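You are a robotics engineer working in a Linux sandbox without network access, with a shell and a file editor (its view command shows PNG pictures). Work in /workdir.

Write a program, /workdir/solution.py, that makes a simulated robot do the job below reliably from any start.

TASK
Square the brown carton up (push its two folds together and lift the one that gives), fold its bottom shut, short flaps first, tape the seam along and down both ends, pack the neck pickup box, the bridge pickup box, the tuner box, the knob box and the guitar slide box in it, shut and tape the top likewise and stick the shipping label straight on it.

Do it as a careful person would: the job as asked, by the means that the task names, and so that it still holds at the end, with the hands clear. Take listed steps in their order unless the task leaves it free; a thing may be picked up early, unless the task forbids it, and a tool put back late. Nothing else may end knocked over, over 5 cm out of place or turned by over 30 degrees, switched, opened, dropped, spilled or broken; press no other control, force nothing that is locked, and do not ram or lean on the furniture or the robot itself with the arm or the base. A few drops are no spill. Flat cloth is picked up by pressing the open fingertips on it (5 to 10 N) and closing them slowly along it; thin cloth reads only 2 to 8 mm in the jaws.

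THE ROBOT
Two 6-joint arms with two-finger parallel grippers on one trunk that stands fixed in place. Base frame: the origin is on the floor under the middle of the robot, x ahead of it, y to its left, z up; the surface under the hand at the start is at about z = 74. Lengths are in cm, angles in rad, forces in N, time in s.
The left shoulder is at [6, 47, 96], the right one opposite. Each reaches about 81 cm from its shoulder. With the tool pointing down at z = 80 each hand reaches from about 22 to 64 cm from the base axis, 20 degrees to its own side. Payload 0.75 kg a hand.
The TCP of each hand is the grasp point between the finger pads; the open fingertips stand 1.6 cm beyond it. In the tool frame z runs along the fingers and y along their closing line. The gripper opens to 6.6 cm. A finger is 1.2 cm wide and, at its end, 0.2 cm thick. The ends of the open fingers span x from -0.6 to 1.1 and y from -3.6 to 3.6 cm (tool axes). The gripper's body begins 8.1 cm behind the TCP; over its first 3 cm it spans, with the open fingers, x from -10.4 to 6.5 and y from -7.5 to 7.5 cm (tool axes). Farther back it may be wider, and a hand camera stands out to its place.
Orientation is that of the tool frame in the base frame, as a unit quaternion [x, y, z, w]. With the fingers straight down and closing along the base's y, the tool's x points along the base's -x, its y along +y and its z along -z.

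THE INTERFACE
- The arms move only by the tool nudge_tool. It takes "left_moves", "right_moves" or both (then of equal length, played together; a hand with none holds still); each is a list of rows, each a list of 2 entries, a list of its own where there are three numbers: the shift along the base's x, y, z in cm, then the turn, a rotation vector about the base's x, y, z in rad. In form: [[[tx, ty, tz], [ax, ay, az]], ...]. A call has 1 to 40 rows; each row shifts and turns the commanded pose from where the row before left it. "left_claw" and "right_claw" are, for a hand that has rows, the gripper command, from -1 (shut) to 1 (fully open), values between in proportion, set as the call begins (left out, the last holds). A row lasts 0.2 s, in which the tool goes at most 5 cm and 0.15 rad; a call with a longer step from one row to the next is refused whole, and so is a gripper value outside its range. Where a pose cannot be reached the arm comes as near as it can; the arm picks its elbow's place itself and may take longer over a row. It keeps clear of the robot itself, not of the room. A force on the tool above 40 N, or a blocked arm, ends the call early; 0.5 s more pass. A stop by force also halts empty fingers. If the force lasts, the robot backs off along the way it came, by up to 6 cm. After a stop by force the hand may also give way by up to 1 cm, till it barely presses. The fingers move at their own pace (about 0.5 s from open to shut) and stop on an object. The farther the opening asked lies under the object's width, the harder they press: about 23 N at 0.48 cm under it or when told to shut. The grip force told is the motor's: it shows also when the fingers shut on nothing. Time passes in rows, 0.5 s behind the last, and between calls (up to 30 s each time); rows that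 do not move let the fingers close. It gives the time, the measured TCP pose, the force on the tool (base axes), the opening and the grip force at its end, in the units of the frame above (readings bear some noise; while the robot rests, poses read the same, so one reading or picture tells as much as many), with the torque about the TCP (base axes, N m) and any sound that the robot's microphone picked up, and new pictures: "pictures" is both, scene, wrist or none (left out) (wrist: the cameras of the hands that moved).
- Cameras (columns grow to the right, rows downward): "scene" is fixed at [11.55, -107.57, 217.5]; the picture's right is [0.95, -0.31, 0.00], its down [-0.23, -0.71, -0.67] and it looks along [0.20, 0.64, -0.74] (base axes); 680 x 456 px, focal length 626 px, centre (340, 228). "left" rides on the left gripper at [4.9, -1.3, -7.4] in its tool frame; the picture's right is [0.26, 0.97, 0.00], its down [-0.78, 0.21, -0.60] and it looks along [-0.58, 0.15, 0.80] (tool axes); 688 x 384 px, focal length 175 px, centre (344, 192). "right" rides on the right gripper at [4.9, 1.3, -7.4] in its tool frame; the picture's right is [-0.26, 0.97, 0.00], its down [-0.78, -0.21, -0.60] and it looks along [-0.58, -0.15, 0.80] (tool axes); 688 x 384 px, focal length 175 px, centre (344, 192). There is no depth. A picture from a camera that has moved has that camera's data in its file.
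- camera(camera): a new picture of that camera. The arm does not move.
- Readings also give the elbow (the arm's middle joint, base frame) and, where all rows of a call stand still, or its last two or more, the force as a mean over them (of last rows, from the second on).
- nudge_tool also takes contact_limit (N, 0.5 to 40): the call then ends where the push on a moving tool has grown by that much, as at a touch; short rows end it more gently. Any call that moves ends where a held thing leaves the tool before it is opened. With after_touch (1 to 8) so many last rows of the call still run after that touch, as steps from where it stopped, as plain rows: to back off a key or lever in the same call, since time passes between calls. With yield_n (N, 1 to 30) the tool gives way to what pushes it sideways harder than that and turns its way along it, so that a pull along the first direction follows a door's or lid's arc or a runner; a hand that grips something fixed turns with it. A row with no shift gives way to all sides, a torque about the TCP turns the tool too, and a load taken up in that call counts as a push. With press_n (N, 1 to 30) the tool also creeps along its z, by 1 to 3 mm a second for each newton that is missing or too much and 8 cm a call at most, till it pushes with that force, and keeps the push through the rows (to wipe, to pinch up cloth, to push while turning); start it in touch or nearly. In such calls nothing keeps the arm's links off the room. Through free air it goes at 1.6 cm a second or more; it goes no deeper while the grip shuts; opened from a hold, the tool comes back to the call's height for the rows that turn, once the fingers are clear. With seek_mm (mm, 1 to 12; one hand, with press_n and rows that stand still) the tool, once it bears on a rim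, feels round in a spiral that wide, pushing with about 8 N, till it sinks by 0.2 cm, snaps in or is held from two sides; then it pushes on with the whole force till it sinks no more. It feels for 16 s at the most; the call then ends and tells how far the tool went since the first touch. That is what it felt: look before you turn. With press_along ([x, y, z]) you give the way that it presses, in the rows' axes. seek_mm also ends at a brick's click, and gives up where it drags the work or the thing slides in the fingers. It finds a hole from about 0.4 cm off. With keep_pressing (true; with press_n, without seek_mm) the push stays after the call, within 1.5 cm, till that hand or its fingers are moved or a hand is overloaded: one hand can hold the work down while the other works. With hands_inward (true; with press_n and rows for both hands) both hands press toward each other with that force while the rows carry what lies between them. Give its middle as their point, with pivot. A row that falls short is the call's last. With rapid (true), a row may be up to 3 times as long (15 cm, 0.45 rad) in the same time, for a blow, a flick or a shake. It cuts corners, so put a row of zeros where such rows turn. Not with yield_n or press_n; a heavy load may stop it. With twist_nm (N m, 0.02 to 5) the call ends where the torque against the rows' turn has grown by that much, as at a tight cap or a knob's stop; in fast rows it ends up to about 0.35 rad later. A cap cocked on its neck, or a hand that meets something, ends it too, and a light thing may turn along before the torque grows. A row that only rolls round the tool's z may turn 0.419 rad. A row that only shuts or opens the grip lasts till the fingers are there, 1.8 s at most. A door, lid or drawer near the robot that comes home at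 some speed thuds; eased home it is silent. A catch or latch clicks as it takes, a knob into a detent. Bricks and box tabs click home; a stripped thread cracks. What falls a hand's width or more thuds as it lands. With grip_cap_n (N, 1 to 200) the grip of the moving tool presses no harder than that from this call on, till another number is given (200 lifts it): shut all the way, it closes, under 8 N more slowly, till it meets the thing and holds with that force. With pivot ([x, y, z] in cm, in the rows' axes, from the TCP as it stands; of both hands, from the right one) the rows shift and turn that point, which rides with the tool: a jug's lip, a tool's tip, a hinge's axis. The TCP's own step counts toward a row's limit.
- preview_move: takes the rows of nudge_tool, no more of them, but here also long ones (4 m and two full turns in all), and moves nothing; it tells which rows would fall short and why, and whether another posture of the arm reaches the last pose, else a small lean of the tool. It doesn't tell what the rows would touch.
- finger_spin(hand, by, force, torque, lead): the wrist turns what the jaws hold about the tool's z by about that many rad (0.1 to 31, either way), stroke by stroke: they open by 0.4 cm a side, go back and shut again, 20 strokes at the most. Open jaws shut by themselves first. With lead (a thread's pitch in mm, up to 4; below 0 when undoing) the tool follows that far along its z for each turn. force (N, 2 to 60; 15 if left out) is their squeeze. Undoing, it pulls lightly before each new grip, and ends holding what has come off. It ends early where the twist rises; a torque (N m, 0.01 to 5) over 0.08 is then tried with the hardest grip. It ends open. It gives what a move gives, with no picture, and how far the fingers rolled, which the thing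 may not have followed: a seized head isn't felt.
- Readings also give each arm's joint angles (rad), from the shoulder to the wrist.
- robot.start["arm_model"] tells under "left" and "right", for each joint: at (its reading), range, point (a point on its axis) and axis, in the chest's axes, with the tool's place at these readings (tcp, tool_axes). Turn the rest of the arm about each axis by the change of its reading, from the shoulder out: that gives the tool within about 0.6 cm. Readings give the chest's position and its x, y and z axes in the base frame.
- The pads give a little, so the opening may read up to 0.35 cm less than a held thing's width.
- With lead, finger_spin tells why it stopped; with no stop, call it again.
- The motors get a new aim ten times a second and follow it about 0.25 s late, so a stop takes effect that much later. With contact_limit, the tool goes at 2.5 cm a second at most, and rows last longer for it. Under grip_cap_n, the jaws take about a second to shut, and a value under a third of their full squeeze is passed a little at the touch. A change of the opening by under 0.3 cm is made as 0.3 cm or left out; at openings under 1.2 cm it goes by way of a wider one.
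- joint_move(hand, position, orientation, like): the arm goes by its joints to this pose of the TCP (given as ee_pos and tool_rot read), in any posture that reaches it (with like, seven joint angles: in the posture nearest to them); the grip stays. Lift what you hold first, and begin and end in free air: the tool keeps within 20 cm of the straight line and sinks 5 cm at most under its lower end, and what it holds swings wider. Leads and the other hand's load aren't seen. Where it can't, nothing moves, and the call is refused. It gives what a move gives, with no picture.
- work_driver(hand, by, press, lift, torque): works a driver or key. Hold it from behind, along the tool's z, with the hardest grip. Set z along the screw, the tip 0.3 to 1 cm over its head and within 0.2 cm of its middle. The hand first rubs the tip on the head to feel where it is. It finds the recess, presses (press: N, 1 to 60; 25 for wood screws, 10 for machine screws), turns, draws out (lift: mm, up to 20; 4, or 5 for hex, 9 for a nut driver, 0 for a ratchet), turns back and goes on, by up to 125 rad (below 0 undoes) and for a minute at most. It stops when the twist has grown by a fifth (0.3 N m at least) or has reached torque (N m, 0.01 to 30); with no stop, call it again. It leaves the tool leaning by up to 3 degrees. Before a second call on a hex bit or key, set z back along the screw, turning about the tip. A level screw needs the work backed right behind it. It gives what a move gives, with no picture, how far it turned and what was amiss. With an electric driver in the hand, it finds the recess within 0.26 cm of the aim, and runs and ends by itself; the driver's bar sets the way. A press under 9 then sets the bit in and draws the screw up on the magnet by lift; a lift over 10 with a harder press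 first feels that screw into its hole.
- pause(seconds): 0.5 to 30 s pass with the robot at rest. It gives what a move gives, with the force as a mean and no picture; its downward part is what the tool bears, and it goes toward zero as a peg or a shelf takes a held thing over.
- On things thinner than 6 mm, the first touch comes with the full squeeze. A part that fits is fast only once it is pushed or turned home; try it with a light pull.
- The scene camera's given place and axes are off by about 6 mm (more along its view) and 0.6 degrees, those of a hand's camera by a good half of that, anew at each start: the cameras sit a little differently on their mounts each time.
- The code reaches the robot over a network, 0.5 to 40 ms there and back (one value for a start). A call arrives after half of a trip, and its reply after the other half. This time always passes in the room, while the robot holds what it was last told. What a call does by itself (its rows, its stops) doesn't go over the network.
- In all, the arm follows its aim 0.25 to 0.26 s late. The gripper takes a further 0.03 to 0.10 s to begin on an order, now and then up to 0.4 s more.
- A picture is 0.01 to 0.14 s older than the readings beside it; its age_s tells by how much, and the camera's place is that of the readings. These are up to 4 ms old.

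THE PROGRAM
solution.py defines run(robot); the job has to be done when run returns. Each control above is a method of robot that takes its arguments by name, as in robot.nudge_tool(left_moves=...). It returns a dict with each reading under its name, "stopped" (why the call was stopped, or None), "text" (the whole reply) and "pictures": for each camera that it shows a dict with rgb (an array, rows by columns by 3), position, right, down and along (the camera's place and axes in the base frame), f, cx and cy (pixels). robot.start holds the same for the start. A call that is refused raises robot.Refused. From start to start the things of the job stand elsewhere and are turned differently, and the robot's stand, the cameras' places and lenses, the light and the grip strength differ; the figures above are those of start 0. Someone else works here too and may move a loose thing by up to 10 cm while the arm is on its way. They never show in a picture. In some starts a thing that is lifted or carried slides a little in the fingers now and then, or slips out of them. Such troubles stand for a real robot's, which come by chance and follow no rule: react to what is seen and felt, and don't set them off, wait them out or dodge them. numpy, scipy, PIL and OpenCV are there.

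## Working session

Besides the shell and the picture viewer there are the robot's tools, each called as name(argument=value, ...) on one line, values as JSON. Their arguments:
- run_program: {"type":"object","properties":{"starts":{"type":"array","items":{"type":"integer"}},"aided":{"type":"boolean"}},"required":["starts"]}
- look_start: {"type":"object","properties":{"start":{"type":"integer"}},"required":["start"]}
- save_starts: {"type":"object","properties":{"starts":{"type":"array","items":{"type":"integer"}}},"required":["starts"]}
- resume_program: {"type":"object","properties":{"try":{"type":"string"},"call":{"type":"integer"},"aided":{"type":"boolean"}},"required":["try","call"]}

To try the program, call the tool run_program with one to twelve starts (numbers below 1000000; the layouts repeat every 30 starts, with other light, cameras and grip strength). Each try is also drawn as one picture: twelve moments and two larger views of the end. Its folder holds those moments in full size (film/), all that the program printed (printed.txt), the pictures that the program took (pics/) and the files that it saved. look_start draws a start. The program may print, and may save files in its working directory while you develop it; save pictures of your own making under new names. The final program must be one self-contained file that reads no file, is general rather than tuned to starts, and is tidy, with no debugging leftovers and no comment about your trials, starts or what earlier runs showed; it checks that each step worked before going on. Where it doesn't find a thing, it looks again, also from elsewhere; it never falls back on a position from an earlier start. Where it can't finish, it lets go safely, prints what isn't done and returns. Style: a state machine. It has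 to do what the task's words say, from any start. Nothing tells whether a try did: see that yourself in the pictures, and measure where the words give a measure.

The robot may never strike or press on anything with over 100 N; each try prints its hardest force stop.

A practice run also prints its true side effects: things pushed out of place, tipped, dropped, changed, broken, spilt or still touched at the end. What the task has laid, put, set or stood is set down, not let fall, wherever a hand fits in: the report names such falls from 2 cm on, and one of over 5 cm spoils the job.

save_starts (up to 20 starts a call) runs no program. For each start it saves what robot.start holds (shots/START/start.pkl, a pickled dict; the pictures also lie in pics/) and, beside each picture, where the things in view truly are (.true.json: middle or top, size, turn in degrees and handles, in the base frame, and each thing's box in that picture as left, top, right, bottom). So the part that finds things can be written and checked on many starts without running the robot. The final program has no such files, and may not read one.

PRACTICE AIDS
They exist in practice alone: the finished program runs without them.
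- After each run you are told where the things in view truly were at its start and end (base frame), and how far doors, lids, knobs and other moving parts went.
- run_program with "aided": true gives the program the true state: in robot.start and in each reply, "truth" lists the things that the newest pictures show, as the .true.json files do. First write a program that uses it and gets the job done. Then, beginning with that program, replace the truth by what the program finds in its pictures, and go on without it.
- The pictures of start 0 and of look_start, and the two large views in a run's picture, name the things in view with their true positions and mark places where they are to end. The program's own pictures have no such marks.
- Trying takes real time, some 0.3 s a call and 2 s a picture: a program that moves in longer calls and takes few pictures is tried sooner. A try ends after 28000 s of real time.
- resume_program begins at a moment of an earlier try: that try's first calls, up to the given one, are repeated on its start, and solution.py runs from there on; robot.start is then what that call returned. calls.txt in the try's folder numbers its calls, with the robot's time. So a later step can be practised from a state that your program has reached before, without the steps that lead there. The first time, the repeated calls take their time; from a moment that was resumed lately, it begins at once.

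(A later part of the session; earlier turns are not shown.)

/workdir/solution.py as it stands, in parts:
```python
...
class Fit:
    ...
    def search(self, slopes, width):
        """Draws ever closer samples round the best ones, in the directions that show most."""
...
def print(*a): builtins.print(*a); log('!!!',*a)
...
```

View /workdir/pics/v.png

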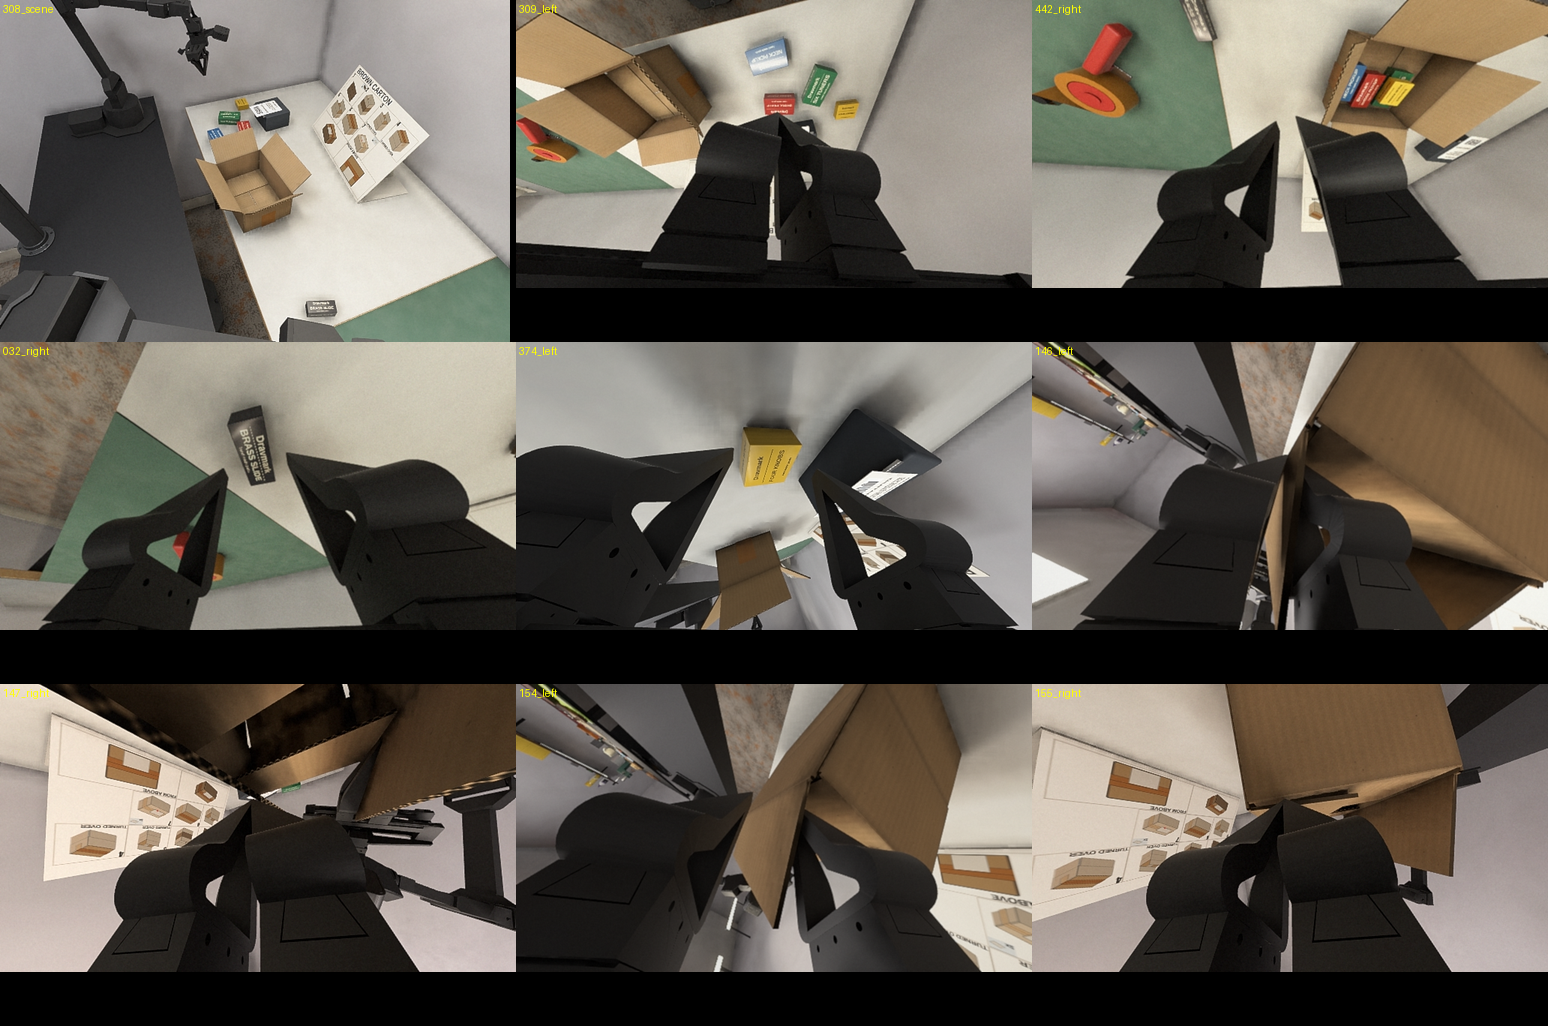

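```bash
cd /workdir; cp runs/111_start31/solution.py runs/sol111.py; for d in runs/111_start*; do grep -a "fold_longs:141[58] \|fold_longs:142[01] " $d/trace.txt | grep -av "TXT\|STOP" | sed 's/  */ /g; s/\[ /[/g; s/ \]/]/g; s/\.\([] ]\)/\1/g' | python3 -c "
import sys,re
L=[l for l in sys.stdin]
for i in range(0,len(L)-3,4):
    o=[]
    for k,l in enumerate(L[i:i+4]):
        h=re.search(r' l\[([^]]*)\]',l); c=re.search(r'\[([-\d. ]*)\] y([-\d.]+) t\d+ w(\d+) \[(.*)\]',l)
        p=[float(x) for x in c.group(1).split()[:2]]+[float(c.group(2))] if c else [0,0,0]
        if k==1: p0=p
        if k==0: o.append('L[%s] fl[%s]'%(h.group(1),c and c.group(4)))
        if k>1: o.append('%.1f %.1f %.0f [%s]'%(*[a-b for a,b in zip(p,p0)],c and c.group(4)))
    print('${d##*start}',' | '.join(o))
"; done; sed -n '1396,1428p' runs/sol111.py | cut -c1-150 | head -0
```

```text
31 L[-8.3 6.6 5.3] fl[88 87 22 46] | 0.9 -0.1 -0 [95 90 22 90] | 0.8 1.2 -7 [90 90 17 90]
32 L[-8.2 6.9 5.6] fl[87 88 23 46] | 0.9 -0.1 -0 [96 90 22 90] | 0.5 0.0 -0 [90 90 22 90]
34 L[-8.3 6.8 5.2] fl[87 87 21 45] | 0.9 -0.1 -0 [93 90 21 90] | 0.6 -0.0 -0 [90 90 21 90]
34 L[-7.5 7.6 5.9] fl[87 87 22 52] | 0.0 0.0 0 [90 90 10 90] | 0.0 0.0 0 [90 90 10 90]
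35 L[-8.3 6.8 5.3] fl[88 87 22 41] | 1.0 -0.1 -0 [95 90 21 90] | 0.7 -0.1 -0 [90 90 21 90]
35 L[-7.7 7.4 6.2] fl[88 88 22 56] | 0.0 0.0 0 [90 90 14 90] | 0.0 0.0 0 [90 90 12 90]
36 L[-8.3 6.7 5.2] fl[88 87 22 47] | 0.9 -0.1 -1 [95 90 22 90] | 0.7 0.5 -3 [90 90 22 90]
36 L[-7.8 7.3 6.2] fl[87 87 23 51] | 0.0 0.0 0 [90 90 13 90] | 0.0 0.0 0 [90 90 11 90]
38 L[-8.3 7 5.1] fl[88 87 22 46] | 0.9 -0.1 -0 [94 90 21 90] | 0.6 0.0 -0 [90 90 21 90]
38 L[-7.5 7.6 5.8] fl[87 87 22 52] | 0.0 0.0 0 [90 90 12 90] | 0.0 0.0 0 [90 90 12 90]
39 L[-8.2 6.8 5.4] fl[87 87 22 46] | 1.0 -0.1 0 [95 90 21 90] | 0.6 0.1 -0 [90 90 21 90]
39 L[-7.8 7.4 5.9] fl[88 88 22 58] | 0.0 0.0 0 [90 90 13 90] | 0.0 0.0 -0 [90 90 10 90]
41 L[-8.1 6.8 5.2] fl[88 87 22 46] | 1.0 0.0 -0 [95 90 22 90] | 0.5 0.1 -1 [90 90 22 90]
41 L[-7.5 7.6 6] fl[88 87 22 53] | 0.0 0.0 0 [90 90 12 90] | 0.0 0.0 -0 [90 90 11 90]
44 L[-8.2 6.6 5.6] fl[86 87 21 46] | 0.2 0.0 0 [94 90 21 90] | 0.2 0.0 0 [90 90 21 90]
45 L[-8 6.8 5.3] fl[88 87 22 47] | 0.8 -0.0 -1 [95 90 21 90] | 0.2 5.0 -10 [89 90 18 87]
46 L[-8.2 7.1 5.4] fl[87 87 21 48] | 1.0 -0.2 0 [94 90 21 90] | 0.6 0.0 -1 [90 90 21 90]
46 L[-7.6 7.5 6.2] fl[88 87 22 53] | 0.0 0.0 0 [90 90 12 90] | 0.0 0.0 0 [90 90 10 90]
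49 L[-8.1 6.8 5.3] fl[87 87 22 48] | 1.0 -0.1 -0 [94 90 21 90] | 0.5 0.0 -0 [90 90 21 90]
49 L[-7.5 7.6 6.1] fl[88 87 22 56] | 0.0 0.0 0 [90 90 12 90] | 0.0 0.0 0 [90 90 10 90]
```

```bash
cd /workdir && wc -l new/*.py && cat new/core.py
```

```text
   444 new/core.py
   125 new/dev.py
   142 new/eyes.py
   121 new/handle.py
   157 new/job.py
    90 new/pack.py
   373 new/see.py
   168 new/shut.py
   133 new/square.py
   118 new/tape.py
   138 new/things.py
  2009 total
import re
from collections import Counter
from contextlib import suppress
from itertools import product

import numpy as np
import cv2
from scipy.linalg import block_diag
from scipy.ndimage import gaussian_filter1d, maximum_filter1d, minimum_filter1d, uniform_filter1d
from scipy.spatial.transform import Rotation

HANDS = ('left', 'right')
SIDE = {'left': 1, 'right': -1}
UP = np.array([0., 0., 1.])
TABLE = 74.0


# ---------------------------------------------------------------- geometry

def rot(v):
    return cv2.Rodrigues(np.array(v, float))[0]


def rotvec(R):
    return Rotation.from_matrix(R).as_rotvec()


def Rx(deg):
    return rot([np.radians(deg), 0, 0])


def Ry(deg):
    return rot([0, np.radians(deg), 0])


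def Rz(deg):
    return rot([0, 0, np.radians(deg)])


def vec(*a):
    return np.array(a, float)


def unit(v):
    return np.asarray(v, float) / np.linalg.norm(v)


def heading(v):
    return np.degrees(np.arctan2(v[1], v[0]))


def wrap(deg, period=360):
    return (deg + period / 2) % period - period / 2


class Pose:
    """A rigid frame: a point p and the axes R."""

    def __init__(self, p=(0, 0, 0), R=np.eye(3)):
        self.p, self.R = np.array(p, float), np.array(R, float)

    def __matmul__(self, other):
        return Pose(self.p + self.R @ other.p, self.R @ other.R)

    def __call__(self, *x):
        return np.asarray(x[0] if len(x) == 1 else x, float) @ self.R.T + self.p

    def __add__(self, shift):
        return Pose(self.p + shift, self.R)

    def __sub__(self, shift):
        return Pose(self.p - shift, self.R)

    def inv(self):
        return Pose(-self.R.T @ self.p, self.R.T)

    def local(self, x):
        return (np.asarray(x, float) - self.p) @ self.R

    def toward(self, other, t):
        return Pose(self.p + t * (other.p - self.p), rot(t * rotvec(other.R @ self.R.T)) @ self.R)

    def gap(self, other):
        """Distance in cm and angle in rad to another pose."""
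        return np.linalg.norm(other.p - self.p), np.linalg.norm(rotvec(other.R @ self.R.T))

    @property
    def yaw(self):
        return heading(self.R[:, 0])


def tool(azimuth, tilt, roll=0):
    """Tool axes: fingers `tilt` degrees off straight down, towards `azimuth`."""
    return Rz(azimuth) @ Ry(-tilt) @ np.diag([-1., 1., -1.]) @ Rz(roll)


TIP = vec(0.25, 0, 1.6)


def place(point, R, part=TIP):
    """The tool pose that brings `part` (tool frame) to `point`."""
    return Pose(np.asarray(point, float) - R @ np.asarray(part, float), R)


def grid(lo, hi, n):
    return np.stack(np.meshgrid(*map(np.linspace, lo, hi, np.broadcast_to(n, 3))), -1).reshape(-1, 3)


def back_off(pose, by):
    return pose - pose.R[:, 2] * by


def amended(pose, error, pivot=None):
    """The pose shifted (cm) and turned (degrees) about a pivot, by default its fingertips."""
    pivot, R = pose(TIP) if pivot is None else pivot, rot(np.radians(error[3:]))
    return Pose(pivot + error[:3] + R @ (pose.p - pivot), R @ pose.R)


def kinship(a, b):
    """How alike the errors of an arm are in two sets of postures."""
    return np.exp(-((np.atleast_2d(a)[:, None] - b) ** 2).sum(2) / (2 * 1.2 ** 2))


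# ---------------------------------------------------------------- the arms

def hand_points(width):
    """Points on the outside of a hand and its wrist, in the tool frame."""
    fingers = [(.25 + x * (.6 + 2.4 * t), s * (width / 2 + .2 + 3.4 * t), 1.6 - 9.7 * t)
               for t in np.linspace(0, 1, 14) for x in (-1, 0, 1) for s in (-1, 1)]
    return np.vstack([fingers, grid((-2.5, -7.5, -11), (2.5, 7.5, -8.1), 5), grid((-10.4, -2.5, -14), (7, 2.5, -8), 5),
                      grid((-3, -3, -23), (3, 3, -15), 3)])


HAND_POINTS = hand_points(6.6)


class Failed(Exception):
    """A step did not work."""


class Slipped(Failed):
    """What the fingers were shut on has left them."""


class Arm:
    """Kinematics of one arm, with the errors of its readings and the play that friction leaves in its joints."""
    UPPER, FORE, HAND, BEND = 30.59, 30.0, 19.98, 0.1965
    LOW = vec(-3.054, -1.815, 0.035, -3.054, -1.83, -3.054)
    HIGH = vec(3.054, 1.2217, 3.106, 3.054, 2.199, 3.054)

    def __init__(self, name):
        self.name = name
        self.shoulder = vec(6, 47 * SIDE[name], 96)
        self.signs = vec(-1, 1, 1, -1, 1, -1) if name == 'left' else np.ones(6)
        self.offsets, self.postures, self.drifts = np.zeros(6), np.zeros((0, 6)), np.zeros((0, 6))
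        self.q = self.aim = self.sent = self.side = self.width = self.force = None
        self.wall = np.inf

    def read(self, reply):
        told = np.delete(reply[self.name + '_joint angles'], 2) * self.signs
        pose = Pose(reply[self.name + '_ee_pos'], Rotation.from_quat(reply[self.name + '_tool_rot']).as_matrix())
        q = self.solve(pose, told)
        self.q = told if q is None else q
        self.width = reply[self.name + '_grip_width']
        self.force = np.array(reply[self.name + '_wrist_force'])

    @property
    def pose(self):
        return self.forward(self.q)

    @property
    def goal(self):
        return self.forward(self.aim)

    def elbow(self, q):
        a = q[1] + self.BEND
        return self.shoulder + self.UPPER * vec(np.sin(a) * np.cos(q[0]), np.sin(a) * np.sin(q[0]), np.cos(a))

    def nominal(self, q):
        """The tool's pose as the robot reads it at these joint angles."""
        fore = rot([0, 0, q[0]]) @ rot([0, q[1] + q[2], 0])
        R = fore @ rot([0, 0, q[3]]) @ rot([0, q[4], 0]) @ rot([0, 0, q[5]])
        return Pose(self.elbow(q) + self.FORE * fore[:, 2] + self.HAND * R[:, 2], R)

    def solve(self, pose, near=None):
        """Joint angles that read as a pose (the wrist posture closest to `near`), or None."""
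        w = pose.p - self.HAND * pose.R[:, 2] - self.shoulder
        c = (w @ w - self.UPPER ** 2 - self.FORE ** 2) / (2 * self.UPPER * self.FORE)
        if abs(c) > 1.1:
            return None
        yaw, e = np.arctan2(w[1], w[0]), np.arccos(np.clip(c, -1, .985))
        a = np.arctan2(np.hypot(w[0], w[1]), w[2]) - np.arctan2(self.FORE * np.sin(e), self.UPPER + self.FORE * np.cos(e))
        M = (rot([0, 0, yaw]) @ rot([0, a + e, 0])).T @ pose.R
        q = vec(yaw, a - self.BEND, e + self.BEND, np.arctan2(M[1, 2], M[0, 2]),
                np.arccos(np.clip(M[2, 2], -1, 1)), np.arctan2(M[2, 1], -M[2, 0]))
        if near is None:
            return q
        return min((near + wrap(x - near, 2 * np.pi) for x in (q, self.flipped(q))), key=lambda x: np.abs(x - near).sum())

    @staticmethod
    def flipped(q):
        """The posture with the same pose and the wrist bent the other way."""
        return wrap(q * [1, 1, 1, 1, -1, 1] + [0, 0, 0, np.pi, 0, np.pi], 2 * np.pi)

    def drift(self, q):
        return kinship(q, self.postures)[0] @ self.drifts

    def forward(self, q):
        """Where the tool truly is at these joint angles, as far as the cameras have shown."""
        return amended(self.nominal(q + self.offsets), self.drift(q))

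    def joints(self, pose, near=None):
        """Joint angles that truly bring the tool to a pose, or None."""
        q = self.solve(pose, near)
        for _ in range(2):
            if q is not None:
                q = self.solve(amended(pose, -self.drift(q)), q)
        return None if q is None else q - self.offsets

    def jacobian(self, q):
        """Shift (cm) and turn (degrees) of the fingertips per degree of each joint."""
        here, there = self.nominal(q), [self.nominal(q + np.radians(.01) * e) for e in np.eye(6)]
        return 100 * np.array([np.r_[p(TIP) - here(TIP), np.degrees(rotvec(p.R @ here.R.T))] for p in there]).T

    def margin(self, pose, near=None):
        """How far the joints are from their limits (rad) and the arm from the wall (dm); negative out of reach."""
        q = self.solve(pose, near)
        if q is None:
            return -1.
        room = self.wall - max(pose(HAND_POINTS)[:, 1].max(), self.elbow(q)[1] + 7.5)
        return min((q - self.LOW).min(), (self.HIGH - q).min(), q[2] - self.BEND - 0.25, room / 10)

    def off_wall(self, pose):
        return pose - vec(0, max(0, pose(HAND_POINTS)[:, 1].max() + .7 - self.wall), 0)

    def raised(self, pose, height):
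        """The pose with its fingertips lifted to `height`, or as far as the arm reaches."""
        pose, lifts = self.off_wall(pose), np.linspace(max(0, height - pose(TIP)[2]), 0, 5)
        return next((pose + UP * z for z in lifts if self.margin(pose + UP * z) > 0), pose)

    def fingers(self):
        """The corners of either finger, in the tool frame."""
        sections = (.7, .7, .35, 1.7), (1.9, 1.4, 4, -3), (2.3, 1.6, 4.5, -6.5)
        return [[(.25 + x * half, side * (self.width / 2 + y), z) for inner, outer, thick, z in sections
                 for half, y in ((inner, -.1), (outer, thick)) for x in (-1, 1)] for side in (-1, 1)]

    def pieces(self):
        """The corners of the convex pieces that make up the arm."""
        pose, elbow, cube = self.pose, self.elbow(self.q), grid((-1, -1, -1), (1, 1, 1), 2)
        links = [(self.shoulder, elbow, 4.5), (elbow, pose(0, 0, -self.HAND), 3), (pose(0, 0, -self.HAND), pose(0, 0, -10), 3)]
        hand = self.fingers() + [grid((-3, -7.7, -11.5), (3, 7.7, -5.5), 2), grid((-11, -3, -14), (7.5, 3, -6.5), 2)]
        return [np.vstack([a + r * cube, b + r * cube]) for a, b, r in links] + [pose(points) for points in hand]

    def play(self, q):
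        """Per joint: the sag under gravity and half the width of the friction band."""
        a = np.sin(q[1] + self.BEND)
        return vec(0, 22 * a - 6, 4, 0, 2, 0) * 1e-3, vec(3, 7 + 9.5 * abs(a), 7, 3, 3, 3) * 1e-3

    def follow(self, poses):
        """The postures that take the tool through the poses."""
        postures = [self.aim]
        for pose in poses:
            q = self.joints(self.off_wall(pose), postures[-1])
            if q is None or max((self.LOW - q).max(), (q - self.HIGH).max()) > .15:
                raise Failed('the %s hand cannot reach %s' % (self.name, pose.p.round()))
            postures.append(np.clip(q, self.LOW + .04, self.HIGH - .04))
        return postures[1:]

    def rows(self, postures):
        """Rows that lead the tool through the postures, each joint led past its friction."""
        sag, band = self.play(self.q)
        anchor = self.aim
        side = np.clip((self.sent + sag - anchor) / band, -1, 1)
        last, rows = self.nominal(self.sent), []
        for q in postures:
            moved = np.abs(q - anchor) > 0.002
            side = np.where(moved, np.sign(q - anchor), side)
            anchor = np.where(moved, q, anchor)
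            sag, band = self.play(q)
            self.sent = q - sag + side * band
            aim = self.nominal(self.sent)
            aim = last.toward(aim, 1 / max(1, *np.divide(last.gap(aim), (4.9, .148))))
            rows.append([(aim.p - last.p).tolist(), rotvec(aim.R @ last.R.T).tolist()])
            last = aim
        self.aim, self.side = q, side
        return rows

    def relearn(self, before):
        """After a free move: explain the pose reached by the friction band alone."""
        sag, band = self.play(self.q)
        slid = (self.q - before) * self.side > 0.004
        inside = np.clip((self.sent + sag - self.q) / band, -0.8, 0.8)
        self.sent, self.aim = self.q - sag + band * np.where(slid, self.side, inside), self.q

    def bear(self, along, force):
        """After a press: the command lies beyond the friction band, in the pressing direction."""
        sag, band = self.play(self.q)
        torque = unit(along) @ self.jacobian(self.q)[:3] * np.degrees(.01) * force
        self.side = np.clip(torque / 0.5, -1, 1)
        self.sent, self.aim = self.q - sag + band * self.side, self.q

    def reset(self):
        self.sent, self.aim, self.side = self.q, self.q, np.zeros(6)


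class Body:
    """Both arms, moved by target poses."""
    STILL = [[0, 0, 0], [0, 0, 0]]

    def __init__(self, robot):
        self.robot = robot
        self.arm = {h: Arm(h) for h in HANDS}
        self.left, self.right = self.arm['left'], self.arm['right']
        self.take(robot.start)
        for arm in self.arm.values():
            arm.reset()

    def take(self, reply):
        self.reply = reply
        for arm in self.arm.values():
            arm.read(reply)
        return reply

    def nudge(self, **args):
        """One call of the tool; raises Failed where it was cut short."""
        self.take(self.robot.nudge_tool(**args))
        short = re.findall(r'short by ([\d.]+) cm and ([\d.]+) rad', self.reply['text'])
        why = self.reply['stopped'] or any(float(cm) > 2 or float(rad) > .1 for cm, rad in short) and 'a pose is out of reach'
        if why:
            for h in HANDS:
                if h + '_moves' in args:
                    self.arm[h].reset()
            raise (Slipped if 'left the tool' in why else Failed)(why)

    def move(self, left=None, right=None, step=2.5, turn=0.11, free=True, wait=0, holding=False, **args):
        """Goes through a pose or a list of poses per hand.

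        With `free` false the hand may bear on something, and what it falls short is kept as a push.
        """
        paths = {h: p if isinstance(p, list) else [p] for h, p in zip(HANDS, (left, right)) if p is not None}
        legs = max(map(len, paths.values()))
        paths = {h: [self.arm[h].goal] + p + p[-1:] * (legs - len(p)) for h, p in paths.items()}
        dense = {h: [] for h in paths}
        for i in range(legs):
            gaps = [p[i].gap(p[i + 1]) for p in paths.values()]
            n = int(np.ceil(max(max(d / step, a / turn, 1e-6) for d, a in gaps)))
            for h, p in paths.items():
                dense[h] += [p[i].toward(p[i + 1], (k + 1) / n) for k in range(n)]
        for h in dense:
            dense[h] = self.arm[h].follow(dense[h] + dense[h][-1:] * wait)
        done = 0
        while done < len(dense[h]):
            before = {h: self.arm[h].q for h in dense}
            try:
                self.nudge(**{h + '_moves': self.arm[h].rows(p[done:done + 40]) for h, p in dense.items()}, **args)
                done += 40
            except Slipped as why:
                if holding:
                    raise
                done += int(re.search(r'row (\d+)', str(why)).group(1))
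        if free:
            for h in dense:
                self.arm[h].relearn(before[h])

    def reach(self, left=None, right=None, tolerance=0.2, tries=3, **args):
        """A free move, corrected until the hands are within `tolerance` of their last poses, or get no nearer."""
        self.move(left, right, **args)
        ends = {h: p[-1] if isinstance(p, list) else p for h, p in zip(HANDS, (left, right)) if p is not None}
        last = dict.fromkeys(ends, np.inf)
        for _ in range(tries):
            off = {h: max(np.divide(self.arm[h].pose.gap(p), (tolerance, .025))) for h, p in ends.items()}
            ends, last = {h: p for h, p in ends.items() if 1 < off[h] < max(2, .8 * last[h])}, off
            if ends:
                self.move(**ends, holding=args.get('holding', False))

    def travel(self, height, left=None, right=None, **args):
        """Up to `height` (of the fingertips), across by the joints, and down to the poses."""
        paths = {}
        for h, end in zip(HANDS, (left, right)):
            if end is None:
                continue
            arm = self.arm[h]
            qa, qb = arm.joints(arm.raised(arm.goal, height), arm.q), arm.joints(arm.raised(end, height))
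            if qa is None or qb is None:
                raise Failed('the %s hand cannot reach %s' % (h, end.p.round()))
            across = [arm.forward(qa + (qb - qa) * t) for t in np.linspace(0, 1, 7)]
            paths[h] = [arm.raised(p, height) for p in across] + [end]
        self.move(step=4, turn=0.13, **paths, **args)

    def swing(self, hand, pose, bend, **args):
        """Goes by the joints to a pose, with the wrist bent down (1) or up (-1)."""
        arm = self.arm[hand]
        start, end = arm.aim, arm.solve(pose)
        end = end if end is None else arm.joints(pose, end if bend > 0 else arm.flipped(end))
        if end is None:
            raise Failed('the %s hand cannot reach %s' % (hand, pose.p.round()))
        if start[4] * end[4] < 0:
            before, after = (np.r_[(start + t * (end - start))[:3], 0, side * .45, end[3] + end[5]] for t, side in ((.5, -bend), (.5, bend)))
            self.sweep(hand, start, before, **args)
            goal = arm.nominal(after)
            self.take(self.robot.joint_move(hand=hand, position=goal.p.tolist(), orientation=Rotation.from_matrix(goal.R).as_quat().tolist(),
                                            like=np.insert(after * arm.signs, 2, 0).tolist()))
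            arm.reset()
            start = arm.q
        self.sweep(hand, start, end, **args)

    def sweep(self, hand, start, end, **args):
        shares = np.linspace(0, 1, 2 + int(np.abs(end - start).max() / .35))[1:]
        self.move(**{hand: [self.arm[hand].forward(start + (end - start) * t) for t in shares]}, step=4, turn=.13, **args)

    def grip(self, wait=4, **claws):
        """Sets the openings (cm; 0 shuts) of the named hands, which stay where they are."""
        args = {k: claws.pop(k) for k in list(claws) if k not in HANDS}
        for h, width in claws.items():
            args[h + '_claw'] = claw(width)
            args[h + '_moves'] = [self.STILL] * wait
        self.nudge(**args)

    def clamp(self, hand, least, most, what):
        """Shuts a hand on a thing that is between so many cm wide."""
        self.grip(**{hand: 0}, wait=6)
        if not least < self.arm[hand].width < most:
            raise Failed('the %s hand did not get the %s' % (hand, what))

    def press(self, hand, force, along=-UP, rows=12, keep=False):
        """Creeps along a direction until the hand pushes with `force`; with `keep` it goes on pushing."""
        extra = {'keep_pressing': True} if keep else {}
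        self.nudge(**{hand + '_moves': [self.STILL] * rows}, press_n=force, press_along=list(map(float, along)), **extra)
        self.arm[hand].bear(along, force)

    def rub(self, hand, poses, force, along=-UP, keep=False, **args):
        """Goes through poses while pushing with `force` along a direction."""
        extra = {'keep_pressing': True} if keep else {}
        self.move(**{hand: poses}, free=False, press_n=force, press_along=list(map(float, along)), **extra, **args)
        self.arm[hand].bear(along, force)

    def feel(self, hand, part=TIP):
        """Touches what lies under a fingertip; gives the height above the table at which it is felt."""
        self.press(hand, 5)
        return self.arm[hand].pose(part)[2] - TABLE


def claw(width):
    return float(np.clip(width / 3.3 - 1, -1, 1))
```

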